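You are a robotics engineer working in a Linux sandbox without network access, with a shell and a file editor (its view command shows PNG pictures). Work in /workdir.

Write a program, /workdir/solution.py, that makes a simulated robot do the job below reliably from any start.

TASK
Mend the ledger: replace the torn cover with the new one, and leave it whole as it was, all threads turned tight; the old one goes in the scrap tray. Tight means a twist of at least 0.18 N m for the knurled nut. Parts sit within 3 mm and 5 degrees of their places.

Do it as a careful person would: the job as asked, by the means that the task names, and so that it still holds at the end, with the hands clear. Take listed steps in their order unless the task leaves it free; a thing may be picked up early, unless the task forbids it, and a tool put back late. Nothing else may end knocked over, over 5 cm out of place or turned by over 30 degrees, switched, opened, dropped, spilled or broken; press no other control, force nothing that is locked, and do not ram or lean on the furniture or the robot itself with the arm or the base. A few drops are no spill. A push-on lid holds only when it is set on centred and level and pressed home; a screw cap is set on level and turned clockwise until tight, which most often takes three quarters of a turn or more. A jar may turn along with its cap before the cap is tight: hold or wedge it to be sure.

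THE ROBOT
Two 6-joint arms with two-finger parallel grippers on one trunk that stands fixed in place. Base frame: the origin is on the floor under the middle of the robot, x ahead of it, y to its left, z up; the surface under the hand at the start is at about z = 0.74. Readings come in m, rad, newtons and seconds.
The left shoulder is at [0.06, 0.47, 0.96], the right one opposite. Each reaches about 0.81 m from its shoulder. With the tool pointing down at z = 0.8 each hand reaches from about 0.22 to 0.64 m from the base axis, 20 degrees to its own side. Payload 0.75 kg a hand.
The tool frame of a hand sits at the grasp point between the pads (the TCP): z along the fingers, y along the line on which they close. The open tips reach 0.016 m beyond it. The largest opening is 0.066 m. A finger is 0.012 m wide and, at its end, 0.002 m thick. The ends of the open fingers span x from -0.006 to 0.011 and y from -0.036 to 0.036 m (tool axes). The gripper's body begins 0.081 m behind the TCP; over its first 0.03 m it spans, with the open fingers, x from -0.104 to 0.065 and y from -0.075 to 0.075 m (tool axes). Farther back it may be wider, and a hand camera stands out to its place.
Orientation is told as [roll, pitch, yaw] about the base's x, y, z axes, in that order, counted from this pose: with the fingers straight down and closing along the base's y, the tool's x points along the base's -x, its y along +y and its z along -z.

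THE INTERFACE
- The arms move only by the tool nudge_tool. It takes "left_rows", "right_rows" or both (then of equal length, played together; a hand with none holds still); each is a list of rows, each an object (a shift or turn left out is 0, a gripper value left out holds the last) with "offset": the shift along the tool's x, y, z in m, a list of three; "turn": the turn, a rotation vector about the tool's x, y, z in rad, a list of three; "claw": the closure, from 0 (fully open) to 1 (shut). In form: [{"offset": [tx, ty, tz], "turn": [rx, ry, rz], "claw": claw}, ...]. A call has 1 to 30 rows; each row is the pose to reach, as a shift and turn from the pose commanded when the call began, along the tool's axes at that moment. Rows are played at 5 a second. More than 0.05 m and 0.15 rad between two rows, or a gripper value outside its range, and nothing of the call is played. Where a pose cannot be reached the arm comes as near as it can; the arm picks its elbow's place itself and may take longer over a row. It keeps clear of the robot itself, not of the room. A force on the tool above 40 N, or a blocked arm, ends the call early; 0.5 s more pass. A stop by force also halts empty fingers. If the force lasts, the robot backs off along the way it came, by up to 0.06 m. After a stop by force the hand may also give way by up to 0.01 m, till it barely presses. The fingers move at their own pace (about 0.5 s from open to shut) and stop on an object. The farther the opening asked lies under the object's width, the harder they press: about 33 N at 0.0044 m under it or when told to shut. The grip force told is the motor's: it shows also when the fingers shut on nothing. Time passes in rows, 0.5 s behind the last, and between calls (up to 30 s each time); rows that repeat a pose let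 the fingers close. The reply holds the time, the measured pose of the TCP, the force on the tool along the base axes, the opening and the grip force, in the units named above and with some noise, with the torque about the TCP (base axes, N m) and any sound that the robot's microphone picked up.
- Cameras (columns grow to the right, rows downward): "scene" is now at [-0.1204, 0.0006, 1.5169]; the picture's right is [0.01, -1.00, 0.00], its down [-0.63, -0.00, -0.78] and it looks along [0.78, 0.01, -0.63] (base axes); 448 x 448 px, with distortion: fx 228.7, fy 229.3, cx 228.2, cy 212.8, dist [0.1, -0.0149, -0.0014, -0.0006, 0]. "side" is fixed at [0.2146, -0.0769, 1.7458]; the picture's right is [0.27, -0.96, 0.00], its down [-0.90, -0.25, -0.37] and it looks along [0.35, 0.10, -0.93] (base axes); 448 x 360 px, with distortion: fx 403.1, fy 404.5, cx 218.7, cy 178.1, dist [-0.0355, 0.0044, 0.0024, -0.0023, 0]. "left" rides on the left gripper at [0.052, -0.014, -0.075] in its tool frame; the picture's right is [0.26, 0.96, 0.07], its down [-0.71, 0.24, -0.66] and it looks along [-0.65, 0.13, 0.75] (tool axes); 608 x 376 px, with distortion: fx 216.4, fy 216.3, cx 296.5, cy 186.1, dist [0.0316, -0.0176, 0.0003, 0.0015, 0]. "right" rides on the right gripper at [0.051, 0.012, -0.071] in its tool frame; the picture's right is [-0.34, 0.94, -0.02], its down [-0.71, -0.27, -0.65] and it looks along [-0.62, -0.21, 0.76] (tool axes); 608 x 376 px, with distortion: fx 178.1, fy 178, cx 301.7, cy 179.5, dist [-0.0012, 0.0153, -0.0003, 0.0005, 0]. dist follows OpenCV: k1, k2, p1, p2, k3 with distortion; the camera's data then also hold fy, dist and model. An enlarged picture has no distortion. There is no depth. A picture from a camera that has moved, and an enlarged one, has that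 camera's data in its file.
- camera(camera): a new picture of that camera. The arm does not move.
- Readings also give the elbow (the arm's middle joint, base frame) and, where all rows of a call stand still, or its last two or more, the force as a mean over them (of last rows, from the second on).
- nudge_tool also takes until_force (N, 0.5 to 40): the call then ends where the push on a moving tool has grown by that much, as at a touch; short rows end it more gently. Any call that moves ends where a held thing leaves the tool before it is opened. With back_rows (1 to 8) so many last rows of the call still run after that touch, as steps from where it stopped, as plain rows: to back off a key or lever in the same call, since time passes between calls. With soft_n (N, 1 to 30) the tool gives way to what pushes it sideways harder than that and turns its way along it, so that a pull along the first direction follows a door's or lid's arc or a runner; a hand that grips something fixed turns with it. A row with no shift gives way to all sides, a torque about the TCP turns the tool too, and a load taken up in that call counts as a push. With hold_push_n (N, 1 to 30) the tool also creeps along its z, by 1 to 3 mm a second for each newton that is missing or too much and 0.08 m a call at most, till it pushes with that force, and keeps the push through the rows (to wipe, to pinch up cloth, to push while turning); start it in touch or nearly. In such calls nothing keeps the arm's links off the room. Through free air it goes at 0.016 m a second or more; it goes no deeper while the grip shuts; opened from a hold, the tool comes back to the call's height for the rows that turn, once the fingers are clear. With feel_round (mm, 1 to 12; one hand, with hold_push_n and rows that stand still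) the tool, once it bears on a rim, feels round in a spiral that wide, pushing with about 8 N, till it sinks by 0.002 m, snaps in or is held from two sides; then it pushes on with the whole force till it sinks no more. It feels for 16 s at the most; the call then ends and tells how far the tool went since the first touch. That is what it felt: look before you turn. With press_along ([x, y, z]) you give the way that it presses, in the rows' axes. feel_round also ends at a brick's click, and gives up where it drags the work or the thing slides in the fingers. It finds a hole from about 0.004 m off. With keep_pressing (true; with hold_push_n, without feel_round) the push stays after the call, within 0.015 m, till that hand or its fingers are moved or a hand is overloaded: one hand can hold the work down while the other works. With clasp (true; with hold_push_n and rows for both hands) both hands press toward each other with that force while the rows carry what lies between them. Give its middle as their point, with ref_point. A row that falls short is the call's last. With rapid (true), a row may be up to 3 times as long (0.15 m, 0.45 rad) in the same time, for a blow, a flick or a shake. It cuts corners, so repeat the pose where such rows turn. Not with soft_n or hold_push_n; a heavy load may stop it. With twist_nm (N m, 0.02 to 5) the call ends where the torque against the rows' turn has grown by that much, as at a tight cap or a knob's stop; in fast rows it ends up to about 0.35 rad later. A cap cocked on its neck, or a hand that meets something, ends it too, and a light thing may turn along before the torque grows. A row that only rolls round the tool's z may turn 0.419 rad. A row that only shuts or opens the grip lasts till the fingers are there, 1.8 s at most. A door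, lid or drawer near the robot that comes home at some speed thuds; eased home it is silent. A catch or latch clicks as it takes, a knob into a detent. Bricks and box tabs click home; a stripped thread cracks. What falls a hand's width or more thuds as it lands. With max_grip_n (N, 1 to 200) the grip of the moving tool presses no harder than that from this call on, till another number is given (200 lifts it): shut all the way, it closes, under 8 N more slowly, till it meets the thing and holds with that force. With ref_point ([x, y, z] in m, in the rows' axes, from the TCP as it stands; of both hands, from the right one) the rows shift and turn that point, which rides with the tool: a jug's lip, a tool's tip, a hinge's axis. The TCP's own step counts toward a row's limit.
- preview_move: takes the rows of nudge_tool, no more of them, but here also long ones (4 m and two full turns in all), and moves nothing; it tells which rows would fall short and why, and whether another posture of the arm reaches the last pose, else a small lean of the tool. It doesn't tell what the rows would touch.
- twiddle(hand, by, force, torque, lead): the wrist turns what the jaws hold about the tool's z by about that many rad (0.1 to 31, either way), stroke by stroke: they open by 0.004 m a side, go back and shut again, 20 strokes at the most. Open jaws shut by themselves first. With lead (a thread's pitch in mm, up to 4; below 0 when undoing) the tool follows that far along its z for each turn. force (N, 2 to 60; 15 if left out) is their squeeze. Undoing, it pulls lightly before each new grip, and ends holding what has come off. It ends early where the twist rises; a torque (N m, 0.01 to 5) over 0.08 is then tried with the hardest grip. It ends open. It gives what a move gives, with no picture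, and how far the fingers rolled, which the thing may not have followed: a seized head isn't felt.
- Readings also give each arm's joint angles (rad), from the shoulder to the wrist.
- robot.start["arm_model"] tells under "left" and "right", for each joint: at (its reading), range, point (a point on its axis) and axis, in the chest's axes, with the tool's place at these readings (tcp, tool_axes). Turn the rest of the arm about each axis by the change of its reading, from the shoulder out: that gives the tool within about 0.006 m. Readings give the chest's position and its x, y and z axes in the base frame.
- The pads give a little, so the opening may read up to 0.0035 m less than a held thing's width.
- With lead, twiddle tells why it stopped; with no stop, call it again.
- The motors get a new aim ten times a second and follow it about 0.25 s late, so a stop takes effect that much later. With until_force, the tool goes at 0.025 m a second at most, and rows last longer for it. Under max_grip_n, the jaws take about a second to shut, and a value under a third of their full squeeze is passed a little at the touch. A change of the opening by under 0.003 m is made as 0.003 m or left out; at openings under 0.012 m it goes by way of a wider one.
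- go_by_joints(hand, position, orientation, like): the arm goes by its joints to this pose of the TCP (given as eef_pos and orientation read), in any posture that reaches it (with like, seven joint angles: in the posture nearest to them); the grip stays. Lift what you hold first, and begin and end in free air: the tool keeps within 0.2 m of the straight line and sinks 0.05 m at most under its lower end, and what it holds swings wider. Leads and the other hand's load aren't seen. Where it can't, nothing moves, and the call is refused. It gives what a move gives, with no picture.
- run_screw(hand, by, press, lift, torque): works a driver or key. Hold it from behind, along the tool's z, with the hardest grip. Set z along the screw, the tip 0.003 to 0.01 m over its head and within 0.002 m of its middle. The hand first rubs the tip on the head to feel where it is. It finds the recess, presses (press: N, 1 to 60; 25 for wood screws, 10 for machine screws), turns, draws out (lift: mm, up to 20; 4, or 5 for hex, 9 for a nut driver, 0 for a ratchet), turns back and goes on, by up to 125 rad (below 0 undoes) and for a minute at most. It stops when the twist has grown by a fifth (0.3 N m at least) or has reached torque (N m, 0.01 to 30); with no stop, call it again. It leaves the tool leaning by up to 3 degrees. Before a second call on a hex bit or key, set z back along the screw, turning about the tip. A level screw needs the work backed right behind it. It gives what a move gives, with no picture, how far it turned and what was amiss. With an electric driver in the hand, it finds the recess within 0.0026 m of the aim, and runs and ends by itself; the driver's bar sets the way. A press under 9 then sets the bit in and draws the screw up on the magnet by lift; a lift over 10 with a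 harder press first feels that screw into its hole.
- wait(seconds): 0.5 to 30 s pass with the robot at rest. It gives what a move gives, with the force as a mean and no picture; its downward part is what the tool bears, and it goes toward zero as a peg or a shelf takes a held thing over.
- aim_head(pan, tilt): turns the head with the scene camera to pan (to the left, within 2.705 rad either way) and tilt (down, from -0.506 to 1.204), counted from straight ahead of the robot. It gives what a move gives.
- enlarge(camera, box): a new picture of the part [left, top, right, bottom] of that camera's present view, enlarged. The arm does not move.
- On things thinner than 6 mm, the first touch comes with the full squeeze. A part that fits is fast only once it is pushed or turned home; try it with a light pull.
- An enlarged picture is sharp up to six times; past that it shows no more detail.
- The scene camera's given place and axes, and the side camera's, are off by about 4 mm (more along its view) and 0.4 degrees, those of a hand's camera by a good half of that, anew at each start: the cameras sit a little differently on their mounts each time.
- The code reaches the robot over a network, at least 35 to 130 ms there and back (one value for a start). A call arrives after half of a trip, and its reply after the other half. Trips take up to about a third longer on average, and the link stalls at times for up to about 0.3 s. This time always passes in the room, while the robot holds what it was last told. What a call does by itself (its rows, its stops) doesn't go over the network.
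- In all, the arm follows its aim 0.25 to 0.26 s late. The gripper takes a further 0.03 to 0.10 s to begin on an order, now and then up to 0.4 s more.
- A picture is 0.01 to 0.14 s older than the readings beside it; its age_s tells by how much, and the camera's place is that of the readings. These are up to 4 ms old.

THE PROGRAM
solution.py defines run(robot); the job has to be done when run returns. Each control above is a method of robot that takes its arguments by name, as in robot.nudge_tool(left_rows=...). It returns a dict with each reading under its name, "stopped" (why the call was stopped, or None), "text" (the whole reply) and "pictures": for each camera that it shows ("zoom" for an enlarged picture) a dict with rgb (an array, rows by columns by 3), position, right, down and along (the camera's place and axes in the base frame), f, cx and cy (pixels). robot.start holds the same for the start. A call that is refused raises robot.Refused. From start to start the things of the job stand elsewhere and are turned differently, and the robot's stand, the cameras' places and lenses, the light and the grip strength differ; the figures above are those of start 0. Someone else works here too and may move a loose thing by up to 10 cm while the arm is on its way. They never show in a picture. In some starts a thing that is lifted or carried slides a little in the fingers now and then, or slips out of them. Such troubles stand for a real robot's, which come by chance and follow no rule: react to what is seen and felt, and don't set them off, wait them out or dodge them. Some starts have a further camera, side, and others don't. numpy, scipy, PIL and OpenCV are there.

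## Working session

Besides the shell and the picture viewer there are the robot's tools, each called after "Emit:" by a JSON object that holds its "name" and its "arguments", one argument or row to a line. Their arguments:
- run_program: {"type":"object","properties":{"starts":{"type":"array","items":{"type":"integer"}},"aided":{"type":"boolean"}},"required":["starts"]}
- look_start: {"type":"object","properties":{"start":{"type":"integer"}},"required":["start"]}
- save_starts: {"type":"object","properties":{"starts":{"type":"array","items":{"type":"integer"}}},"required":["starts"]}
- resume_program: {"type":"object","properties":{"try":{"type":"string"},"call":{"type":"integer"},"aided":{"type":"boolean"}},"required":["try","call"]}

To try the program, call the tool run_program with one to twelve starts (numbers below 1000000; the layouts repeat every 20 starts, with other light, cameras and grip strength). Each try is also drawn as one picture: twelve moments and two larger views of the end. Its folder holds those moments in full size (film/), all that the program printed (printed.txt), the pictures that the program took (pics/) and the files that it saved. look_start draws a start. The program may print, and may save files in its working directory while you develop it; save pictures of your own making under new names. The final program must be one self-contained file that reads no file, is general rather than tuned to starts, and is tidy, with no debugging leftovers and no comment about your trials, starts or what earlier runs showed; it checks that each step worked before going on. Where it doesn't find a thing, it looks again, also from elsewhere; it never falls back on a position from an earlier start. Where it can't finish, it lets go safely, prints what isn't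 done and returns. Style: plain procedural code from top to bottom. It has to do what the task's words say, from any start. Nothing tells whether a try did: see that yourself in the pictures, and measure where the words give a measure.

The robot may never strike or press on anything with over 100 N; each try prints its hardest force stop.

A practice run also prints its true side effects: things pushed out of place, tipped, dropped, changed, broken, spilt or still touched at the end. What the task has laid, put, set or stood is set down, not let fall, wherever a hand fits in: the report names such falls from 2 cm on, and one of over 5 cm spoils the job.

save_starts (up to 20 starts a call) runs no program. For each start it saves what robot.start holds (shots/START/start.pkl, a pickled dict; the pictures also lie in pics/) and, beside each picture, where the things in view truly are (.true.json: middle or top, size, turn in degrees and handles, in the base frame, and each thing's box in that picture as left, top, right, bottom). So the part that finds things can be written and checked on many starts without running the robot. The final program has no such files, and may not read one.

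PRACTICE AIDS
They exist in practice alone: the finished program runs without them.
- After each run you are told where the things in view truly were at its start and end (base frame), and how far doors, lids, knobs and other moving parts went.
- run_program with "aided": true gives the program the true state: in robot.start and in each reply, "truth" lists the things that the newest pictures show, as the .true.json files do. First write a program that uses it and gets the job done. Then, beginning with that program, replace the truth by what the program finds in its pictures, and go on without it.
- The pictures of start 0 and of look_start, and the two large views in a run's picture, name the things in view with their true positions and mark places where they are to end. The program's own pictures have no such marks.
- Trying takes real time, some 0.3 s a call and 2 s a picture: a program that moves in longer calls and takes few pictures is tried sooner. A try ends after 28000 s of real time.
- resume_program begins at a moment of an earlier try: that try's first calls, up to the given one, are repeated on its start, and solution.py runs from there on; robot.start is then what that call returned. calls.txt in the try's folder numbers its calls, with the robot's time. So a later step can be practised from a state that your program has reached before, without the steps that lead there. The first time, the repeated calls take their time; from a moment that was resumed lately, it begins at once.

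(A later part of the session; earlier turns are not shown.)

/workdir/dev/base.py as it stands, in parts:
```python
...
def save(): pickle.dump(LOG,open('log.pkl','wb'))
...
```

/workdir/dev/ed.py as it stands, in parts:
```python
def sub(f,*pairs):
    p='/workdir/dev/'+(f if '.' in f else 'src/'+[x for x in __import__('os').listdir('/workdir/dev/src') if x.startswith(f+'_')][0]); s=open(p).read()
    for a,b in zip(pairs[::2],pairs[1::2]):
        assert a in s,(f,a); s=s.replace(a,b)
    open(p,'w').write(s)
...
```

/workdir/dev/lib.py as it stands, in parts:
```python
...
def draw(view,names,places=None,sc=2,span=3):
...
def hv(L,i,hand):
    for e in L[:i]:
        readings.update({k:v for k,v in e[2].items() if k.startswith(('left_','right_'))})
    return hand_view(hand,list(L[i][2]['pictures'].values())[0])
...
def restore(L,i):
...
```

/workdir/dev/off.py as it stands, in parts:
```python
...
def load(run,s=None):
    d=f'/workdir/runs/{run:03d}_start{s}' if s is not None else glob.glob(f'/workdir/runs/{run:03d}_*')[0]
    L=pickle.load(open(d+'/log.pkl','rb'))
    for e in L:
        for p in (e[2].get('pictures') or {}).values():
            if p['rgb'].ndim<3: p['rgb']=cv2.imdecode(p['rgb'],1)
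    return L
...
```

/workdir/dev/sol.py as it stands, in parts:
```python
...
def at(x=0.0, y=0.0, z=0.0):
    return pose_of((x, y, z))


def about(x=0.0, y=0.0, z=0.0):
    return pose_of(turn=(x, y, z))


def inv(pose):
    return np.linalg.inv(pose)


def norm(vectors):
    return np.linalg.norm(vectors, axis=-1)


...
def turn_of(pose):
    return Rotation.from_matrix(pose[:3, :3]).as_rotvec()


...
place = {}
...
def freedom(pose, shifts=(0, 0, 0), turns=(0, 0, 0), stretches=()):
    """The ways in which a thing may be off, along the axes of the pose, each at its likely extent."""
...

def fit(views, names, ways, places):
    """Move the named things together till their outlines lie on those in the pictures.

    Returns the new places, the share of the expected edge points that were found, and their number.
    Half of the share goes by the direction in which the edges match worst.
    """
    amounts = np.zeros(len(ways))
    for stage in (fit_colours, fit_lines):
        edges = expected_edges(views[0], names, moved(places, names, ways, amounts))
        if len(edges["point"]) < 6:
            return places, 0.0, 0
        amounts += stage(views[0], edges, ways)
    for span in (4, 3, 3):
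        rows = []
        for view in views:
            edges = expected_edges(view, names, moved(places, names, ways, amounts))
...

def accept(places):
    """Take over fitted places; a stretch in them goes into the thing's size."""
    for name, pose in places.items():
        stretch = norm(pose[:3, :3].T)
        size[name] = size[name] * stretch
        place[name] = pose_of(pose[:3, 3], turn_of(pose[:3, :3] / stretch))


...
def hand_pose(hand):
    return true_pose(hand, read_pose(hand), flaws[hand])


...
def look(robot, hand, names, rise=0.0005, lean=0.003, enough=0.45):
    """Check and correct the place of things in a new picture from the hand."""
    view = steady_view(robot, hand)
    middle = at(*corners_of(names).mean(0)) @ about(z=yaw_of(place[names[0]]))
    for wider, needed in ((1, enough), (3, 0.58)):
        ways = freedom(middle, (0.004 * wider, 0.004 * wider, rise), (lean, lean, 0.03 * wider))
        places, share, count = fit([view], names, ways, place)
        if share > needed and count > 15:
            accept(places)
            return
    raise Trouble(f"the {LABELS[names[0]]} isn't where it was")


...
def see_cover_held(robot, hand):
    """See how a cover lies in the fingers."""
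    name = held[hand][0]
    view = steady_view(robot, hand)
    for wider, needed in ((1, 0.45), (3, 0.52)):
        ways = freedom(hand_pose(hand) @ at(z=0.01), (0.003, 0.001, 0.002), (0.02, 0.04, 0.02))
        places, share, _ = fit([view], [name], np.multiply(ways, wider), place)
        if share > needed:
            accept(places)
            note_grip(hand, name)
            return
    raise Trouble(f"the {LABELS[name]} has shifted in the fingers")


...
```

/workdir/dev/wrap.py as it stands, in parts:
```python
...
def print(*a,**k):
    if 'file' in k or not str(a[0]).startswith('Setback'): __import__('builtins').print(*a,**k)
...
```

```bash
cd /workdir/dev && cat src/j_nuts.py src/jj_fallen.py; cat mk.py wrap.py t14.py
```

```text
# ---------------------------------------------------------------- the nuts

STROKE = 2.85
LEAD = 0.001
TIGHT = 0.2
TIP = {"nut0": "tip0", "nut1": "tip1"}
undone = {"nut0": 0, "nut1": 0}


def note_off(name):
    """Count a nut as a loose thing, and its post's tip as part of the ledger."""
    if name in book:
        book[book.index(name)] = TIP[name]
        place[TIP[name]] = place["ledger"] @ on_ledger(name)


def note_on(name):
    book[book.index(TIP[name])] = name
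    del place[TIP[name]]


def grip_spot(name):
    return place[name][:3, 3] + NUT_GRIP * UP


def reach_nut(robot, name):
    """Bring the open fingers down round a nut."""
    set_opening(robot, "right", NUT_OPENING)
    move_over(robot, "right", facing("right", grip_spot(name) + 0.035 * UP))
    if name in book:
        look(robot, "right", book, enough=0.33)
    see_brass(robot, name, 0.004)
    pose = facing("right", grip_spot(name))
    glide(robot, "right", at(z=0.02) @ pose, at(z=0.003) @ pose, pace=0.008)
    settle(robot, "right", pose @ at(*-PADS), 0.0008)


def pick_nut(robot, name):
    reach_nut(robot, name)
    grip(robot, "right", name)


def wind_up(robot, name, angle):
    """Turn the open fingers round a nut to an angle, and centre them on it."""
    if tilt_of(hand_pose("right") @ DOWN) > 0.08:
        reach_nut(robot, name)
    spin(robot, grip_spot(name), angle, width=NUT_OPENING, max_grip_n=200)
    see_brass(robot, name)
    now = hand_pose("right")
    settle(robot, "right", at(*grip_spot(name) - carry(now, PADS)) @ now, 0.0013)


def thread_left(name):
    return place[name][2, 3] - (place["ledger"] @ on_ledger(name))[2, 3]


def advance(name, angle):
    """Reckon with a nut's way along its thread as it is turned on by an angle."""
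    left = thread_left(name)
    place[name] = at(z=np.clip(-LEAD * angle / (2 * np.pi), -left, THREAD_START - left)) @ place[name]


def stroke(robot, name, way, anchor, **options):
    """Give a nut most of a turn, on (1) or off (-1), leaning toward the anchor so that the ledger doesn't wander."""
    wind_up(robot, name, -way * STROKE)
    advance(name, 2 * way * STROKE)
    pull = np.clip(0.3 * (anchor - grip_spot(name)), -0.001, 0.001) * (1, 1, 0)
    stopped = spin(robot, grip_spot(name) + pull, way * STROKE, width=0, **options)
    check_grip("right", name)
    return stopped


def is_fast(robot, name):
    """Try the gripped nut with a light pull, and ease off again if its thread holds it."""
    low = hand_pose("right")
    for _ in range(2):
        creep(robot, "right", at(z=0.008) @ low)
    check_grip("right", name)
    if miss_of("right", low)[2] < -0.0045:
        return False
    creep(robot, "right", low)
    return True


def unscrew(robot, name):
    """Undo a nut and lift it off its post."""
    reach_nut(robot, name)
    anchor = grip_spot(name)
    for _ in range(12):
        stroke(robot, name, -1, anchor)
        undone[name] += 1
        if undone[name] >= 8:
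            see_brass(robot, name, 0.002)
            note_grip("right", name)
            if not is_fast(robot, name):
                note_off(name)
                glide(robot, "right", raised(hand_pose("right")), pace=0.008)
                spin(robot, place[name][:3, 3], 0)
                return
            del held["right"]
    raise Trouble(f"the {LABELS[name]} doesn't come off")


def take_nut_off(robot, name):
    """Undo a nut and lay it on the table, out of the way."""
    take_stock(robot)
    if draw_near(robot, name) or name in in_doubt and not recover_nut(robot, name):
        return False
    if name in book:
        unscrew(robot, name)
    elif min(gap_to(other, place[other], place[name][:3, 3]) for other in ("ledger", "new")) < 0.025:
        pick_nut(robot, name)
    else:
        return True
    lay_aside(robot, "right")
    return False


def set_nut_on(robot, name):
    """Fetch a nut, gauge its height on the spine, set it over the plain tip of its post and start it."""
    post = TIP[name]
    outlook = 0.058 * UP + 0.007 * unit((place[post][:3, 3] - SHOULDER["right"]) * (1, 1, 0))
    pick_nut(robot, name)
    for _ in range(5):
        move_over(robot, "right", nut_over(place[post][:3, 3] + outlook))
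        see_brass(robot, post, 0.004)
        beside = place[post][:3, 3] - 0.4 * on_ledger(post)[0, 3] * place["ledger"][:3, 0]
        glide(robot, "right", nut_over(beside + 0.02 * UP))
        touch_down(robot, "right", nut_over(beside))
        place[name] = at(*place[name][:2, 3], beside[2])
        note_grip("right", name)
        glide(robot, "right", nut_over(beside + 0.02 * UP), nut_over(place[post][:3, 3] + outlook), pace=0.01)
        see_brass(robot, name, 0.002)
        note_grip("right", name)
        see_brass(robot, post)
        seat = nut_over(place[post][:3, 3] + THREAD_START * UP)
        glide(robot, "right", at(z=0.03) @ seat, at(z=0.01) @ seat, pace=0.008)
        settle(robot, "right", at(z=0.008) @ seat)
        circle_down(robot, seat, 0.0045, 0.0015, 0.003)
        creep(robot, "right", at(z=-0.002) @ hand_pose("right"))
        if miss_of("right", seat)[2] > -0.003:
            follow(robot, "right", roll_path(place[name][:3, 3], 2.0, 0.12), push=-2 * UP)
            if is_fast(robot, name):
                let_go(robot, "right", NUT_OPENING)
                place[name] = place[post] @ at(z=THREAD_START)
                note_on(name)
                return
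    raise Trouble(f"the {LABELS[name]} doesn't go on its post")


def twist_after(robot, path):
    follow(robot, "right", path)
    return readings["right_moment"][2]


def tighten(robot, name):
    """One stroke in short steps with the hardest grip; tells whether the twist, less the wrist's drag, got tight."""
    wind_up(robot, name, -STROKE)
    drags = [twist_after(robot, [joints]) for joints in roll_path(grip_spot(name), 0.25 - STROKE, 0.06)]
    set_opening(robot, "right", 0)
    path, twists = roll_path(carry(hand_pose("right"), PADS), STROKE, 0.06), []
    while path:
        count = 3 if len(twists) > 2 and max(twists[-3:]) < 0.1 else 1
        twists.append(twist_after(robot, path[:count]) - np.mean(drags))
        check_grip("right", name)
        advance(name, 0.06 * count)
        del path[:count]
        if np.clip(np.subtract(twists[-8:], TIGHT), 0, 0.1).sum() > 0.15:
            let_go(robot, "right", NUT_OPENING)
            return True
        if twists[-1] < 0.08:
            drags.append(readings["right_moment"][2])
    return False


def put_nut_on(robot, name):
    """Spin a nut most of the way on with a light grip, and tighten it."""
    take_stock(robot)
    if draw_near(robot, name) or name in in_doubt and not recover_nut(robot, name):
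        return False
    if name not in book:
        set_nut_on(robot, name)
        reach_nut(robot, name)
        anchor = grip_spot(name)
        for _ in range(4):
            if stroke(robot, name, 1, anchor, twist_nm=0.14, max_grip_n=14):
                break
    reach_nut(robot, name)
    for _ in range(8):
        if tighten(robot, name):
            see_brass(robot, name)
            if thread_left(name) > 0.002:
                raise Trouble(f"the {LABELS[name]} binds before it is down")
            return True
    raise Trouble(f"the {LABELS[name]} doesn't get tight")


# ---------------------------------------------------------------- a nut that may have fallen

# Points on the outside of the open fingers, the gripper's body and its camera, in the tool's frame.
HAND_HULL = np.vstack([block(-0.008, 0.013, -0.027, 0.027, 0.012, 0), block(-0.013, 0.018, -0.045, 0.045, -0.005, -0.02),
                       block(-0.016, 0.021, -0.062, 0.062, -0.03, -0.04), block(-0.11, -0.09, -0.04, 0.04, -0.075, -0.1),
                       block(0.04, 0.08, -0.025, 0.04, -0.05, -0.09)])
LEAN = 0.65
in_doubt = set()


def brass_flux(view, point):
    """A patch of a view round a point, whose sum over a figure tells how much of its outline has brass inside."""
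    yellow = cv2.GaussianBlur(view["tone"] @ np.float32([0.1, 0.9, -1]), (0, 0), 2)
    slopes = np.array(np.gradient(yellow))
    down, across = slopes * view["clear"] / (np.hypot(*slopes) + 0.015)
    return cv2.getRectSubPix(-np.gradient(down)[0] - np.gradient(across)[1], (361, 361), pixels(view, point).tolist())


def match_figure(view, flux, corners, point):
    """How well the figure of some corners matches near its expected place, and the sight line on which it does."""
    ring = cv2.convexHull(np.int32(16 * (pixels(view, corners) - pixels(view, point) + 100)))
    figure = cv2.fillConvexPoly(np.zeros((201, 201), np.float32), ring, 1, shift=4)
    _, best, _, spot = cv2.minMaxLoc(cv2.matchTemplate(flux, figure, cv2.TM_CCORR))
    sight = (pixels(view, point) + spot - 80 - view["middle"]) / view["focal"]
    return 16 * best / cv2.arcLength(ring, True), unit(view["pose"][:3, :3] @ (*sight, 1))


def hole_contrast(views, pose):
    """How much darker than all round it the middle of a nut's underside would be in this pose, where that shows."""
    spots = np.array([(x, y, 0) for x in np.linspace(-0.002, 0.002, 9) for y in np.linspace(-0.002, 0.002, 9)])
    contrasts = []
    for view in views:
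        if unit(pose[:3, 3] - view["pose"][:3, 3]) @ pose[:3, 2] > 0.17:
            inner, outer = (sample(view["tone"][..., 1], pixels(view, carry(pose, spots[:, None] + drum(radius, 0, 0))))
                            for radius in (0.0018, 0.0055))
            contrasts.append((np.percentile(outer, 10, axis=1) - np.median(inner, 1)).max())
    return np.median(contrasts) if contrasts else 0.12


def nut_pose(views, name, middle):
    """The pose, however turned, at which a nut's outline shows best in all views, and how well."""
    fluxes = [brass_flux(view, middle) for view in views]
    found = []
    for k, tilt in enumerate(np.arccos(np.linspace(1, -1, 300))):
        turn = about(z=2.4 * k) @ about(y=tilt)
        corners = corners_of([name], {name: at(*middle) @ turn @ at(*-NUT_MIDDLE)})
        scores, sights = zip(*(match_figure(view, flux, corners, middle) for view, flux in zip(views, fluxes)))
        found.append((np.mean(scores) + 0.04 * (np.sin(tilt) < 0.01), turn, sights))
    score, turn, sights = max(found, key=lambda entry: entry[0])
    flats = [np.eye(3) - np.outer(sight, sight) for sight in sights]
    middle = np.linalg.solve(sum(flats), sum(flat @ view["pose"][:3, 3] for flat, view in zip(flats, views)))
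    sides = [at(*middle) @ turn @ about(x=flip) @ at(*-NUT_MIDDLE) for flip in (0, np.pi)]
    return max(sides, key=lambda side: hole_contrast(views, side)), score


def inspect_nut(robot, name):
    """Look at a nut from three sides and tell its pose, or None if it isn't there."""
    middle, views = carry(place[name], NUT_MIDDLE), []
    set_opening(robot, "right", FULL_OPENING)
    poses = [raised(facing("right", middle)) @ about(z=roll) @ at(x=0.09) for roll in np.linspace(-1.6, 1.6, 9)]
    rooms = [mapped("headroom", carry(pose, HAND_HULL)).min() for pose in poses]
    poses = [pose for pose, room in zip(poses, rooms) if room >= min(0.04, sorted(rooms)[-5])]
    for pose in (poses[0], poses[len(poses) // 2], poses[-1]):
        move_over(robot, "right", within_reach("right", pose))
        act(robot.wait, seconds=0.5)
        views.append(snap(robot, "right", middle + drum(0.04, 0, 0)))
    rough, _ = nut_pose(views, name, middle)
    if norm(rough[:3, 3] - middle) > 0.04:
        return None
    pose, score = nut_pose(views, name, carry(rough, NUT_MIDDLE))
    return pose if score > 0.42 else None


def best_stance(name, middle, lean, cost):
    """The hand's pose round a nut's middle, turned any way and leaning up to so far, that has room and costs least."""
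    found = []
    for roll in np.linspace(-2.8, 2.8, 57):
        for share in np.linspace(0, 1, 6):
            pose = facing("right", middle) @ about(z=roll) @ about(y=share * lean) @ at(*-PADS) @ at(z=-0.012)
            hull = carry(pose, HAND_HULL)
            ground = height_under(hull, set(place) - {name}) + 0.2 * (mapped("headroom", hull) < 0.015)
            lack = np.maximum(np.r_[ground - hull[:, 2], overreach("right", raised(pose, 0.14))], 0).sum()
            straight = joints_for("right", pose)[4] < 0.3 or abs(joints_for("right", pose)[3]) > 2.2
            found.append((30 * lack + 0.3 * straight + 0.02 * abs(roll) + cost(pose), pose))
    return min(found, key=lambda entry: entry[0])[1]


def turn_nut_up(robot, name):
    """Grip a nut across its rim and set it on the open table, turned so far toward upright that it tips on."""
    axis = place[name][:3, 2]
    pose = best_stance(name, carry(place[name], NUT_MIDDLE), LEAN,
                       lambda pose: 5 * abs(pose[:3, 1] @ axis) + tilt_of(DOWN @ inv(pose) @ place[name]))
    set_opening(robot, "right", NUT_OPENING)
    move_over(robot, "right", at(z=0.04) @ pose)
    glide(robot, "right", at(z=0.02) @ pose, at(z=0.003) @ pose, pace=0.008)
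    settle(robot, "right", pose)
    grip(robot, "right", name)
    glide(robot, "right", raised(pose, 0.14), pace=0.008)
    spot = free_pose("right", name, neighbours(name), 0.51)[:3, 3]
    pose = best_stance(name, spot + 0.012 * UP, -LEAN, lambda pose: tilt_of(pose @ held["right"][1]))
    travel(robot, "right", raised(pose, 0.14))
    set_down(robot, "right", pose)


def recover_nut(robot, name):
    """Tells whether a nut sits on its post or stands upright on the open table; if not, works toward that."""
    pose = inspect_nut(robot, name)
    note_off(name)
    if pose is None:
        return False
    upright, spot = tilt_of(pose) < 0.25, pose[:3, 3]
    place[name] = at(*spot) if upright else pose
    if upright and TIP[name] in book and norm((spot - place[TIP[name]][:3, 3])[:2]) < 0.008:
        note_on(name)
    elif not upright or min(gap_to(other, place[other], spot) for other in place if other != name) < 0.035:
        turn_nut_up(robot, name)
        return False
    in_doubt.discard(name)
    return True
# mk.py [exp.py|-|final] [run start call]
import sys,glob,pickle
src=''.join(open(f).read() for f in sorted(glob.glob('/workdir/dev/src/*.py')))
a=sys.argv[1:] or ['-']
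if a[0]!='final':
    res=None
    if len(a)>1:
        L=pickle.load(open(f'/workdir/runs/{int(a[1]):03d}_start{a[2]}/log.pkl','rb')); res='/workdir/dev/resume.pkl'
        pickle.dump(L[int(a[3])][3],open(res,'wb')); print(L[int(a[3])][0],L[int(a[3])][2].get('t'))
    src+=open('/workdir/dev/wrap.py').read()+f'RESUME={res!r}\nRESUME_N={int(a[3]) if res else 0}\n'
    if a[0]!='-': src+=open('/workdir/dev/'+a[0]).read()
compile(src,'s','exec')
open('/workdir/solution.py','w').write(src.rstrip()+'\n')

# ================= dev wrapper
import pickle as _pk, copy as _cp, traceback as _tb, time as _tm, os as _os, sys as _sys
np.set_printoptions(precision=4,suppress=True,linewidth=200)
LOG=[]; TRUTH={}
def dbg(*a):
    with open('dbg.txt','a') as f: print(len(LOG)-1,f"t{readings.get('t',0):.0f}",*a,file=f)
def _state():
    G=globals()
    return _cp.deepcopy({k:G[k] for k in('place','size','flaws','command','book','held','undone','in_doubt') if k in G}|{'table':{k:v for k,v in table.items() if k in('height','scene fix','home')}})
class _Proxy:
    def __init__(s,r): s._r=r; s.start=r.start; s.Refused=r.Refused
    def __getattr__(s,n):
        def f(**kw):
            LOG[-1][3]=_state()
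            r=getattr(s._r,n)(**kw)
            r['who']='>'.join(f.name for f in _tb.extract_stack() if f.name in _NAMES); LOG.append([n,kw,dict(r),None]); del r['who']
            if r.get('truth'): TRUTH['t']=r['truth']
            if r.get('stopped'): dbg('STOP',r['stopped'].replace('; the commanded pose is now the measured one','.')[11:])
            x={k:v for k,v in r.items() if not k.startswith(('left','right','chest','head','stop')) and k not in('text','pictures','truth','t','stopped')}
            if x and n not in('camera','enlarge'): dbg('EXTRA',x)
            return r
        return f
def _draw(view,names,places):
    im=np.clip(np.exp(view['tone'])-15,0,255).astype(np.uint8).copy()
    e=expected_edges(view,names,places)
    if len(e['point']):
        g,f=match_edges(view,e,3)
        for p,gg,ff in zip(pixels(view,e['point']),g/edge_noise(e),f):
            cv2.circle(im,tuple((p*16).astype(int)),14,(0,255,0) if ff and abs(gg)<2.2 else (0,120,255) if ff else (255,0,255),-1,cv2.LINE_AA,4)
    return im
_fit=fit
def fit(views,names,ways,places):
    r=_fit(views,names,ways,places); who=_sys._getframe(1).f_code.co_name
    if who!='sightings' and views[0] is not table.get('view'):
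        n=list(names)[0]; d=inv(places[n])@r[0][n]
        dbg('  fit',n+'+'*(len(names)>1),f'{r[1]:.2f} {r[2]:.0f} d',(d[:3,3]*1e3).round(1),np.degrees(turn_of(d)).round(1),'->',(r[0][n][:3,3]*1e3).round(1),round(np.degrees(yaw_of(r[0][n])),1),round(np.degrees(tilt_of(r[0][n])),1))
        _os.makedirs('fits',exist_ok=True); cv2.imwrite(f'fits/{len(LOG)-1:04d}_{n}.jpg',np.hstack([_draw(v,names,r[0]) for v in views])[...,::-1])
    return r
def tnut(c):
    t=min([t for t in TRUTH.get('t',[]) if t['name']=='knurled nut'],key=lambda t:norm(np.array(t['centre'])-c),default={'centre':[0,0,0]}); return np.array(t['centre']),t.get('tilt')
_np=nut_pose
def nut_pose(views,name,middle):
    P,s=_np(views,name,middle); dbg('POSE',name,carry(P,NUT_MIDDLE),round(np.degrees(tilt_of(P))),round(s,2),'true',*tnut(middle)); return P,s
_solve=solve_flaws
def solve_flaws(hand,seen,groups):
    m=_solve(hand,seen,groups); dbg('cal',hand,np.round([s['share'] for s in seen],2),np.round(m,2),'\n    ',(flaws[hand]/FLAW_SPREAD).round(1),size['new'][0].round(4)); return m
def rshow(h,tag='',goal=None):
    r=readings; H=hand_pose(h)
    dbg(tag,(H[:3,3]*1e3).round(1),'' if goal is None else f'miss {(miss_of(h,goal)[:3]*1e3).round(1)} {np.degrees(miss_of(h,goal)[3:]).round(1)}','q6',r[h+'_joint angles'][6],'F',r[h+'_ft_force'],'M',r[h+'_moment'],'w',r[h+'_gripper_width'],r[h+'_grasp_force'])
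def tshow(robot,*names):
    robot.camera(camera='scene')
    dbg('    TRUE',*[f"{t['name'][:4]} {t.get('centre',t.get('top'))} {t['yaw']:.0f} {t.get('tilt')};" for t in TRUTH.get('t',[]) if t['name'] in names])
_NAMES={k for k,v in globals().items() if callable(v) and not k.startswith('_')}-{'run','act','play','follow'}
def _traced(f):
    def g(robot,*a,**k):
        dbg('STEP',f.__name__,*[x for x in a if isinstance(x,(int,str))],*[f'{(x[:2,3]*1e3).round()} {np.degrees(yaw_of(x)):.0f}' for x in a if isinstance(x,np.ndarray) and x.ndim==2],*[x for x in a if isinstance(x,tuple) and len(x)==2])
        return f(robot,*a,**k)
    return g
for _n in ('shift_ledger','slide_new_cover','tighten','turn_nut_up','recover_nut'):
    if _n in globals(): globals()[_n]=_traced(globals()[_n])
STEPS[:]=[(s[0],_traced(s[1]),*s[2:]) for s in STEPS]
Trouble.__init__=lambda s,m: dbg('TROUBLE',m,'>'.join(f.name for f in _tb.extract_stack() if f.name in _NAMES))
_run=globals().get('run')
def print(*a,**k):
    if 'file' in k or not str(a[0]).startswith('Setback'): __import__('builtins').print(*a,**k)
def run(robot):
    LOG.extend([['old',{},{},None] for _ in range(RESUME_N)]); LOG.append(['start',{},robot.start,None]); readings.update(robot.start); t0=_tm.time()
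    if RESUME:
        st=_pk.load(open(RESUME,'rb'))
        for k,v in st.items():
            g=globals()[k]
            if isinstance(g,list): g[:]=v
            else: g.update(v)
        for c in ('left','right','scene'): snap(_Proxy(robot),c)
    try: (globals().get('experiment') or _run)(_Proxy(robot))
    except Exception as e: dbg('EXC',repr(e),[(f.name,f.line[:60]) for f in _tb.extract_tb(e.__traceback__)[-4:]]); print(repr(e))
    dbg('END real',round(_tm.time()-t0),'cpu',round(_tm.process_time()))
    for e in LOG:
        for p in (e[2].get('pictures') or {}).values(): p['rgb']=cv2.imencode('.png',p['rgb'])[1]
    _pk.dump(LOG,open('log.pkl','wb'))
from lib import *
import collections
rng=np.random.default_rng(0); R=collections.defaultdict(lambda:([],[]))
for run,s in [(34,18),(34,14),(34,15),(34,16),(34,17),(34,19),(34,4),(34,5),(39,26),(39,29),(39,33),(31,2),(31,8),(31,10),(31,11)]:
    L=load(run,s)
    for i,(nm,kw,rep,_) in enumerate(L):
        w=rep.get('who','').split('>')
        if nm!='camera' or len(w)<4 or w[-3] not in('look','see_cover_held'): continue
        name=glob.glob(f'/workdir/runs/{run:03d}_start{s}/fits/{i:04d}_*')[0].split('_')[-1][:-4]; h=kw['camera']
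        restore(L,i-1); v=hv(L,i,h); names=list(book) if name=='ledger' else [name]
        def go(P):
            mid=at(*corners_of(names,P).mean(0))@about(z=yaw_of(P[names[0]]))
            ways=freedom(mid,(.004,.004,.0005),(.003,.003,.03)) if w[-3]=='look' else freedom(hand_pose(h)@at(z=.01),(.003,.001,.002),(.02,.04,.02))
            return fit([v],names,ways,P)
        P,sh,c=go(place); k=w[-3]+' '+name; R[k][0].append((sh,c))
        for _ in range(3):
            if w[-3]=='look': m=at(*P[name][:3,3]); D=m@about(z=rng.uniform(0,7))@at(x=rng.uniform(.02,.08)); D=at(*D[:3,3])@about(z=rng.normal(0,.1))@inv(m)
            else: m=hand_pose(h); D=m@about(y=rng.choice([-1,1])*rng.uniform(.3,.6))@inv(m)
            Q,sh,c=go({n:D@p if n in names else p for n,p in P.items()})
            if norm(Q[name][:3,3]-P[name][:3,3])>.006 and c>15: R[k][1].append(sh)
for k,(t,f) in R.items():
    t=np.array(t); print(k,len(t),'true',np.sort(t[:,0])[:4].round(2),np.median(t[:,0]).round(2),'count',t[:,1].min().round(),'false',np.percentile(f,(50,90,97,100)).round(2))
```

```bash
cd /workdir/dev && cat lib.py s.sh ed.py chk.py && grep -n "fit torn\|TROUBLE" ../runs/040_start36/dbg.txt | tail -40
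```

```text
import glob,pickle,time,sys
src=''.join(open(f).read() for f in sorted(glob.glob('/workdir/dev/src/*.py')))
open('/workdir/dev/sol.py','w').write(src)
sys.dont_write_bytecode=True
import sol
from sol import *
from off import load,pics,mont,Image
np.set_printoptions(precision=4,suppress=True,linewidth=200)
def true_places(T,sizes=True):
    g=lambda n:[t for t in T if t['name']==n]
    out={}
    s=(g('torn cover')+g('new cover'))[0]['size'][1]/0.225
    if sizes:
        for n in size: size[n]=np.ones(3)*s
    for n,k in(('torn cover','torn'),('new cover','new')):
        for t in g(n): out[k]=at(*t['centre'])@about(z=np.radians(t['yaw']+90))@at(0,-0.064*s,-0.008*s)
    for t in g('back board'): out['ledger']=at(*t['centre'])@about(z=np.radians(t['yaw']+90))@at(0,-0.064*s,-t['size'][2]/2)
    for i,t in enumerate(sorted(g('knurled nut'),key=lambda t:t['centre'][0])): out[f'nut{i}']=at(*t['centre'])@at(z=-0.0075*s)
    for t in g('scrap tray'):
        if 'top' in t:
            out['tray']=at(*t['top'])@at(z=-0.004)@about(z=np.radians(t['yaw']+90))
            if sizes: size['tray']=np.array([t['size'][1]/0.274,t['size'][0]/0.218,1])
    return out
def draw(view,names,places=None,sc=2,span=3):
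    places=place if places is None else places
    im=np.clip(np.exp(view['tone'])-15,0,255); im[view['clear']<.5]+=(0,0,50); im=cv2.resize(np.clip(im,0,255).astype(np.uint8),None,fx=sc,fy=sc,interpolation=cv2.INTER_CUBIC)
    e=expected_edges(view,names,places)
    if len(e['point']):
        g,f=match_edges(view,e,span)
        for p,gg,ff in zip(pixels(view,e['point']),g,f):
            cv2.circle(im,tuple((((p+.5)*sc-.5)*16).astype(int)),18,(0,255,0) if ff and abs(gg)<1 else (0,120,255) if ff else (255,0,255),-1,cv2.LINE_AA,4)
    return im
def hv(L,i,hand):
    for e in L[:i]:
        readings.update({k:v for k,v in e[2].items() if k.startswith(('left_','right_'))})
    return hand_view(hand,list(L[i][2]['pictures'].values())[0])
def rgb(view):
    im=np.clip(np.exp(view['tone'])-15,0,255); im[view['clear']<.5]+=(0,0,60); return im
def restore(L,i):
    for e in L[:i+1]:
        readings.update({k:v for k,v in e[2].items() if k.startswith(('left_','right_'))})
    st=L[i][3] or L[i-1][3]
    for k,v in st.items():
        g=getattr(sol,k)
        if isinstance(g,list): g[:]=v
        else:
            if k!='table': g.clear()
            g.update(v)
def wire(view,names,places=None,sc=1):
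    places=place if places is None else places
    im=cv2.resize(np.clip(rgb(view),0,255).astype(np.uint8),None,fx=sc,fy=sc,interpolation=cv2.INTER_CUBIC)
    for n,ring,_,_ in outlines({n:places[n] for n in names},view['pose'][:3,3]):
        cv2.polylines(im,[(((pixels(view,ring)+.5)*sc-.5)*16).astype(np.int32)],True,(0,255,255),1,cv2.LINE_AA,4)
    return im
class Replay:
    def __init__(s,L,i): s.L=L; s.i=i
    def __getattr__(s,n):
        def f(**k):
            s.i+=1; assert s.L[s.i-1][0]==n; return s.L[s.i-1][2]
        return f
def room_of(L,which=-1):
    i=[i for i,e in enumerate(L) if e[0]=='camera' and e[2].get('who','').endswith('make_room>take_stock>overview>survey>snap')][which]
    restore(L,i-1); survey(Replay(L,i))
    while 'make_room>take_stock' in L[i+1][2].get('who',''): i+=1
    restore(L,i); map_room()
def room_pic(marks=()):
    im=np.clip(np.exp(table['map'])*140,0,255).astype(np.uint8)
    for key,lim,col in(('top',.5,(255,255,0)),('room',.06,(0,255,0)),('headroom',.1,(0,0,255)),('headroom',.002,(255,0,255))):
        cv2.drawContours(im,cv2.findContours(np.uint8(table[key]>lim),cv2.RETR_LIST,1)[0],-1,col,1)
    for m in marks: cv2.circle(im,tuple(((m[:2]-MAP_CORNER)/CELL).astype(int)[::-1]),3,(255,0,0),-1)
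    return im[::-1,::-1]
#!/bin/bash
# s.sh run [starts]: short summary
r=$(printf %03d $1); shift
for d in $(if [ $# = 0 ]; then ls -d /workdir/runs/${r}_*; else for s in $@; do echo /workdir/runs/${r}_start$s; done; fi); do echo -n "== ${d##*start}: "
grep -E 'STEP (shift|slide|turn|recover)|STOP|END|TROU|EXC' $d/dbg.txt | grep -v injected | sed -E 's/ t[0-9]+ / /; s/STEP ([a-z]+).*/\1/; s/STOP row ([0-9]+) \(right hand\): the torque grew.*/tw\1/; s/STOP row ([0-9]+).*left the tool.*/lost\1/; s/STOP row.*force on.*/FORCE/; s/TROUBLE.*>([a-z_]+>[a-z_]+>[a-z_]+)$/T:\1/' | cut -c1-200 | tr '\n' '|'; echo; done
def sub(f,*pairs):
    p='/workdir/dev/'+(f if '.' in f else 'src/'+[x for x in __import__('os').listdir('/workdir/dev/src') if x.startswith(f+'_')][0]); s=open(p).read()
    for a,b in zip(pairs[::2],pairs[1::2]):
        assert a in s,(f,a); s=s.replace(a,b)
    open(p,'w').write(s)
def put(name,text):
    """replace top-level function name by text ('' removes)"""
    import glob,re
    for p in glob.glob('/workdir/dev/src/*.py'):
        s=open(p).read(); m=re.search(r'^def '+name+r'\(.*?(?=^\S|\Z)',s,re.S|re.M)
        if m:
            s=s[:m.start()]+(text.strip('\n')+'\n\n\n' if text else '')+s[m.end():]
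            open(p,'w').write(s.rstrip()+'\n'); return
    raise KeyError(name)
import ast,builtins,glob,symtable,re
src=''.join(open(f).read() for f in sorted(glob.glob('/workdir/dev/src/*.py')))
top=symtable.symtable(src,'s','exec'); G={s.get_name() for s in top.get_symbols() if s.is_assigned() or s.is_imported()}
def walk(t):
    for s in t.get_symbols():
        n=s.get_name()
        if s.is_global() and n not in G and not hasattr(builtins,n): print('undefined',n,'in',t.get_name())
    for c in t.get_children(): walk(c)
walk(top)
for n in G:
    if len(re.findall(r'\b'+n+r'\b',src))<2: print('unused',n)
for f in ast.walk(ast.parse(src)):
    if isinstance(f,ast.FunctionDef):
        st={n.id for n in ast.walk(f) if isinstance(n,ast.Name) and isinstance(n.ctx,ast.Store)}|{a.arg for a in f.args.args}
        ld={n.id for n in ast.walk(f) if isinstance(n,ast.Name) and isinstance(n.ctx,ast.Load)}
        if st-ld-{'_'}: print('unused local',f.name,st-ld)
        if st&G-{'name','hand'}: print('shadows',f.name,st&G-{'name','hand'})
print([i+1 for i,l in enumerate(src.splitlines()) if len(l)>120],len(src.splitlines()))
397:490 t645   fit torn 0.61 165 d [ 0.2  0.  -0.2] [ 0.  -0.1 -0. ] -> [ 462.8 -118.6  757.2] -12.2 1.7
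398:491 t645   fit torn 0.26 28 d [ 5.1 -1.6 -3. ] [-2.8 -1.   0. ] -> [472.5 -88.4 734.8] -10.7 2.8
399:491 t645   fit torn 0.07 94 d [-13.7   3.5 -26.4] [6.9 0.5 0.2] -> [509.3  57.5 711.4] 169.4 7.1
400:491 t645   fit torn 0.13 21 d [ 3.4 -8.2 -3.9] [-0.8  0.2 -0.4] -> [469.6 -94.6 733.9] -11.2 0.9
401:491 t645   fit torn 0.18 93 d [-5.2  8.4 -7.1] [ 1.3 -0.5 -0.9] -> [499.9  54.4 730.8] 168.3 1.5
402:491 t645   fit torn 0.26 28 d [-0.5 -0.2  0.4] [-0.1  0.  -0.1] -> [472.  -88.5 735.2] -10.9 2.9
403:491 t645   fit torn 0.26 28 d [-0.1  0.1  0.2] [ 0.1 -0.   0. ] -> [471.9 -88.3 735.4] -10.8 2.9
404:492 t645   fit torn 0.43 118 d [ 3.1 -9.7  5.3] [ 1.9  0.7 -0.1] -> [276.4 581.1 749.7] -61.7 2.7
405:492 t645   fit torn 0.23 144 d [  7.3 -17.4 -18.8] [ 0.8 -1.6 -1.5] -> [429.8 675.7 725.9] 117.1 2.3
406:492 t645   fit torn 0.24 114 d [ -4.1  11.2 -16.6] [ 2.6 -6.7 -4.3] -> [289.9 597.4 726.9] -65.7 5.2
407:492 t645   fit torn 0.21 144 d [ 19.7 -18.6 -19.5] [ 0.3  2.4 -2.2] -> [425.  687.2 725. ] 116.1 5.0
408:492 t645   fit torn 0.44 120 d [  6.7 -11.6  12.7] [-1.2 -0.4  0.3] -> [269.9 569.4 762.4] -61.4 3.1
409:492 t645   fit torn 0.47 122 d [ 0.8 -3.2  3.5] [-0.4 -0.2 -0.2] -> [267.7 567.1 766. ] -61.6 3.3
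410:493 t645   fit torn 0.29 111 d [  4.2 -20.1  12.3] [ 0.8  3.2 -0.1] -> [301.7 533.5 746.1] -59.0 8.0
411:493 t645   fit torn 0.22 158 d [-13.4  17.4  27.4] [-3.8 -5.6 -1.5] -> [433.  604.7 756.7] 120.8 11.9
412:493 t645   fit torn 0.30 118 d [ -0.9 -20.8  12.9] [-0.1  1.4 -2.1] -> [298.5 537.6 746.9] -60.8 8.0
413:493 t645   fit torn 0.25 161 d [-17.5  25.4  37.7] [-2.5 -3.6 -2.7] -> [427.1 596.6 766. ] 119.3 10.1
414:493 t645   fit torn 0.28 116 d [  0.1  11.6 -10.6] [ 1.  -0.3 -0.2] -> [307.1 542.9 734.8] -61.0 6.9
415:493 t645   fit torn 0.31 118 d [ 0.3 -1.2  1.1] [-0.1 -0.  -0.1] -> [297.8 536.7 748.1] -60.9 8.0
416:498 t654   fit torn 0.66 87 d [-10.1  -0.7  13.3] [0.8 1.4 0.6] -> [ 452.3 -116.9  770.4] -11.6 0.1
417:504 t662   fit torn 0.80 70 d [-0.5  0.7 -1.2] [0.1 1.3 0.4] -> [ 450.5 -119.   803.9] -11.7 1.8
418:507 t665   fit torn 0.85 70 d [-0.1 -0.2 -0.1] [0.1 0.  0.1] -> [ 448.5 -124.1  816.7] -12.3 0.8
419:510 t672   fit torn 0.48 74 d [-1.7 -2.   5.5] [-1.3 -3.6 -1.2] -> [480.3  -2.5 829.2] 89.1 3.4
420:515 t678   fit torn 0.55 61 d [-2.1  2.1 -4.6] [-0.2  2.   1.4] -> [478.3  -4.5 824.4] 90.5 1.7
421:523 t689   fit torn 0.35 56 d [-1.  -0.4  6.2] [-0.8  7.4  0.5] -> [478.8  -4.6 829.4] 90.6 6.3
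422:523 t689   fit torn 0.33 52 d [ -7.8 -10.4   8.9] [-4.5  6.4  5.2] -> [488.8 -11.4 832.1] 95.1 7.7
423:523 t689 TROUBLE the torn cover has shifted in the fingers attempt>scrap_torn_cover>lay_in_tray>see_cover_held
431:533 t695   fit torn 0.35 56 d [-0.7 -0.4  6.6] [-1.   7.8  0.8] -> [479.1  -3.5 829.2] 90.8 6.6
432:533 t695   fit torn 0.36 58 d [-13.1   4.5   9.9] [-3.6 10.9 -3.9] -> [474.1 -16.1 832. ] 85.6 10.4
433:533 t695 TROUBLE the torn cover has shifted in the fingers attempt>scrap_torn_cover>lay_in_tray>see_cover_held
441:543 t700   fit torn 0.45 54 d [-0.5  1.   1.3] [-0.1  3.6 -0.9] -> [477.8  -3.1 824. ] 89.2 2.4
443:548 t708   fit torn 0.76 54 d [ 5.3 -0.8 -6.6] [ 0.3 -4.9  0.6] -> [419.2 251.9 809.4] 173.4 5.3
451:562 t724   fit torn 0.88 166 d [3.4 0.7 6.5] [-0.3 -0.1  0.5] -> [467.2 351.3 747.5] 173.4 0.4
452:562 t724   fit torn 0.23 88 d [-22.4 -13.7  31.6] [ 1.2  2.9 -0.1] -> [427.9 189.9 772.6] -7.2 3.2
453:562 t724   fit torn 0.88 166 d [3.4 0.7 6.5] [-0.3 -0.2  0.6] -> [467.2 351.3 747.5] 173.4 0.4
454:562 t724   fit torn 0.37 86 d [-11.8  -1.7  16.8] [3.1 1.6 1.3] -> [439.8 200.4 757.8] -5.8 3.5
455:562 t724   fit torn 0.88 166 d [0.1 0.  0.1] [ 0. -0.  0.] -> [467.1 351.3 747.6] 173.4 0.4
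456:562 t724   fit torn 0.88 166 d [0.  0.  0.1] [ 0. -0.  0.] -> [467.2 351.3 747.6] 173.4 0.4
491:628 t806 TROUBLE injected attempt>put_nut_on>set_nut_on>glide
558:866 t1134 TROUBLE injected attempt>put_nut_on>set_nut_on>glide
```

```bash
cd /workdir/dev && cat > t15.py <<'E'
from lib import *
L=load(40,36)
ims=[]
for i,h in((510,'right'),(523,'left'),(533,'left'),(543,'left')):
    restore(L,i-1); v=hv(L,i,h); m=hand_pose(h)@at(z=.01)
    ways=freedom(m,(.003,.001,.002),(.02,.04,.02)); best=(0,)
    for p in(0,-.06,.06,-.12,.12):
        out=[]
        for ex in(.3,1):
            P={**place,'torn':m@about(y=p)@inv(m)@place['torn']}
            t=time.time(); Q,sh,c=fit([v],['torn'],np.multiply(ways,ex),P)
            d=inv(m)@Q['torn']@inv(place['torn'])@m
            out.append(f"{sh:.2f} {(d[:3,3]*1e3).round(1)} {np.degrees(turn_of(d)).round(1)}")
            if sh>best[0]: best=(sh,Q)
        print(i,p,' | '.join(out),round(time.time()-t,2))
    ims.append(draw(v,['torn'],best[1],sc=1))
Image.fromarray(np.vstack([np.hstack(ims[:2]),np.hstack(ims[2:])])).save('/workdir/pics/a.png')
E
python t15.py
```

```text
510 0 0.76 [ 0.1 -0.   0.6] [0.2 0.2 0. ] | 0.48 [ 1.2 -0.6 -2.8] [ 1.7 -3.6  0.4] 0.07
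510 -0.06 0.68 [-0.1 -0.1 -0. ] [ 0.4 -1.8 -0.1] | 0.49 [ 1.2 -0.5 -2.8] [ 1.7 -3.9  0.4] 0.06
510 0.06 0.75 [0.2 0.  0.5] [0.2 0.5 0. ] | 0.81 [0.1 0.  0.6] [0.2 0.2 0. ] 0.06
510 -0.12 0.40 [-0.1 -0.1  0. ] [ 0.5 -6.  -0.1] | 0.49 [ 1.3 -0.6 -3. ] [ 1.8 -3.9  0.4] 0.07
510 0.12 0.48 [0.3 0.1 0.4] [-0.   5.3  0. ] | 0.76 [ 0.1 -0.   0.7] [0.1 0.2 0. ] 0.07
523 0 0.34 [ 0.8 -0.3  0.5] [-0.1 -0.5 -0.2] | 0.35 [ 1.7 -0.4  2.6] [-1.  -7.4 -0.1] 0.06
523 -0.06 0.42 [ 2.1 -0.2  0.6] [-0.1 -3.   0.2] | 0.46 [1.5 0.7 6.6] [-1.4 -8.5 -0.1] 0.06
523 0.06 0.23 [ 1.4 -0.1  0.1] [-0.1  2.6 -0.1] | 0.50 [4.8 0.4 1.7] [-1.7  1.4 -0.4] 0.06
523 -0.12 0.33 [-0.3  0.1 -0.1] [-0.  -6.7 -0.2] | 0.38 [ 1.8 -0.7  3.7] [-0.9 -7.9 -0.4] 0.05
523 0.12 0.19 [-1.8  0.  -0.1] [ 0.   7.2 -0.1] | 0.36 [-3.6 -1.2  1.6] [-1.   3.2 -1.8] 0.05
533 0 0.40 [ 0.9 -0.1  0.3] [-0.  -0.3 -0.1] | 0.35 [ 2.  -0.8  2.5] [-1.3 -7.8 -0.2] 0.06
533 -0.06 0.30 [ 0.5 -0.2  0.4] [-0.  -3.  -0.3] | 0.37 [ 2.  -0.8  3.2] [-1.2 -8.1 -0.3] 0.06
533 0.06 0.23 [ 1.6 -0.1  0. ] [ 0.   2.8 -0. ] | 0.50 [3.8 0.4 2.9] [-1.4  1.6 -0.5] 0.06
533 -0.12 0.33 [-0.2  0.   0. ] [-0.  -6.9 -0.2] | 0.39 [ 1.9 -0.9  4. ] [-1.1 -8.3 -0.4] 0.05
533 0.12 0.21 [-1.7  0.  -0.1] [-0.   7.3 -0.1] | 0.38 [-3.5 -1.5  1.6] [-0.4  3.4 -2. ] 0.05
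543 0 0.40 [ 0.8 -0.2  0.4] [-0.1 -0.2 -0. ] | 0.45 [1.7 0.1 2.6] [ 0.4 -3.6  0.8] 0.06
543 -0.06 0.28 [ 0.4 -0.2  0.5] [-0.  -3.  -0.2] | 0.46 [1.5 0.6 6.9] [-1.2 -9.  -0. ] 0.05
543 0.06 0.22 [ 1.6 -0.1  0. ] [0.  2.8 0. ] | 0.54 [4.9 0.2 2. ] [-1.7  1.5 -0.3] 0.06
543 -0.12 0.34 [-0.2  0.  -0.1] [-0.  -6.9 -0.2] | 0.46 [1.5 0.5 7.1] [-1.3 -9.1 -0. ] 0.05
543 0.12 0.19 [-1.7  0.  -0.1] [ 0.   7.2 -0.1] | 0.39 [-3.5 -1.5  1.5] [-0.5  3.4 -2. ] 0.05
```

View /workdir/pics/a.png

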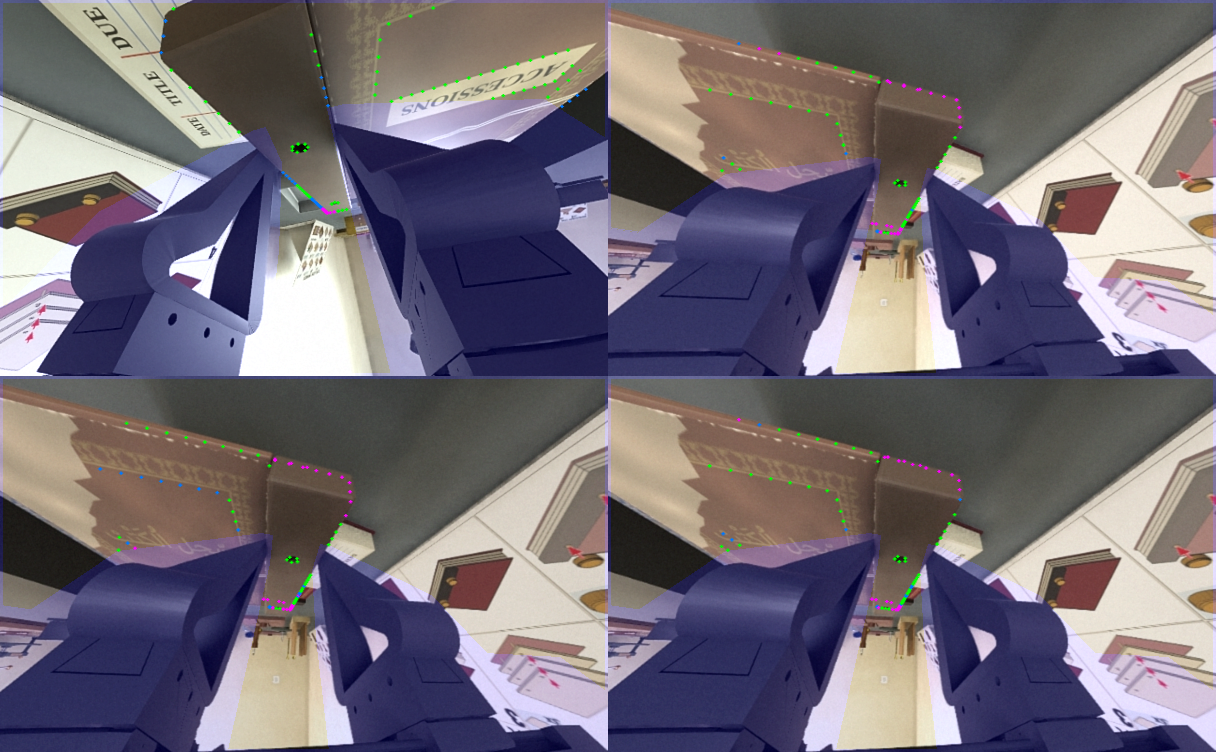

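```bash
cd /workdir/dev && python - <<'E'
from ed import *
sub('c','def fit(views, names, ways, places):','def fit(views, names, ways, places, start=0.0):',
'''    amounts = np.zeros(len(ways))
    for stage''','''    amounts = np.zeros(len(ways)) + start
    for stage''',
'''def accept(places):''','''def best_fit(view, names, ways):
    """The best of several fits, each begun a little farther from the known places."""
    extents = np.linspace(0, 2, 10)
    starts = np.random.default_rng(0).normal(size=(len(extents), len(ways))) * extents[:, None]
    fits = [fit([view], names, ways, place, start) for start in starts]
    return fits[np.argmax([share for _, share, _ in fits] - 0.01 * extents)]


def accept(places):''')
sub('h','''        places, share, count = fit([view], names, ways, place)
        if share > needed and count > 15''','''        places, share, count = best_fit(view, names, ways)
        if share > needed and count > 15''')
sub('k','places, share, _ = fit([view], [name], np.multiply(ways, wider), place)','places, share, _ = best_fit(view, [name], np.multiply(ways, wider))')
sub('t14.py','return fit([v],names,ways,P)','''old=dict(place); place.update(P); r=best_fit(v,names,ways); r0=fit([v],names,ways,place); place.update(old)
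            if P is place and (norm(r[0][name][:3,3]-r0[0][name][:3,3])>.0012): print(run,s,i,w[-3],name,round(r0[1],2),round(r[1],2),((r[0][name]-r0[0][name])[:3,3]*1e3).round(1))
            return r''','(31,11)]','(31,11),(40,36),(40,30)]')
E
time python t14.py
```

```text
Still running in the background as job /tmp/bash_jobs.1000/7a54a885758c (pid 9502).
```

```bash
cat /tmp/bash_jobs.1000/7a54a885758c/stdout /tmp/bash_jobs.1000/7a54a885758c/stderr
```

```text
34 18 302 look torn 0.28 0.32 [-7.7  5.4 -0.5]
39 26 287 look ledger 0.61 0.68 [-0.  -1.3  0. ]
39 33 415 look tray 0.61 0.67 [-4.8 -1.2 -0. ]
31 2 316 look torn 0.29 0.42 [ 4.7 -7.3  0.9]
31 2 341 see_cover_held torn 0.62 0.64 [ 0.8  0.5 -1.4]
40 36 510 see_cover_held torn 0.48 0.81 [-2.   1.8 -6.2]
40 36 515 look torn 0.47 0.49 [-0.2  2.4 -0. ]
40 36 523 see_cover_held torn 0.35 0.55 [-1.   2.4 -5.4]
40 36 533 see_cover_held torn 0.35 0.6 [ 0.   3.1 -8.7]
40 36 543 see_cover_held torn 0.45 0.56 [-0.3  3.5 -0.1]
40 30 680 look torn 0.58 0.63 [-0.3  1.2  0.5]
40 30 694 see_cover_held torn 0.58 0.6 [-0.8 -1.4  0.8]
look new 37 true [0.51 0.55 0.55 0.59] 0.85 count 53.0 false [0.29 0.64 0.76 0.94]
look ledger 137 true [0.41 0.49 0.53 0.54] 0.81 count 53.0 false [0.28 0.46 0.56 0.7 ]
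look torn 36 true [0.32 0.42 0.42 0.48] 0.7 count 55.0 false [0.3  0.48 0.56 0.7 ]
see_cover_held torn 89 true [0.55 0.56 0.6  0.6 ] 0.81 count 43.0 false [0.39 0.51 0.55 0.58]
look tray 17 true [0.6  0.67 0.67 0.71] 0.8 count 24.0 false [0.22 0.6  0.68 0.71]
see_cover_held new 19 true [0.76 0.81 0.81 0.83] 0.92 count 50.0 false [0.37 0.52 0.61 0.62]

real	18m9.740s
user	35m45.296s
sys	0m3.140s
```

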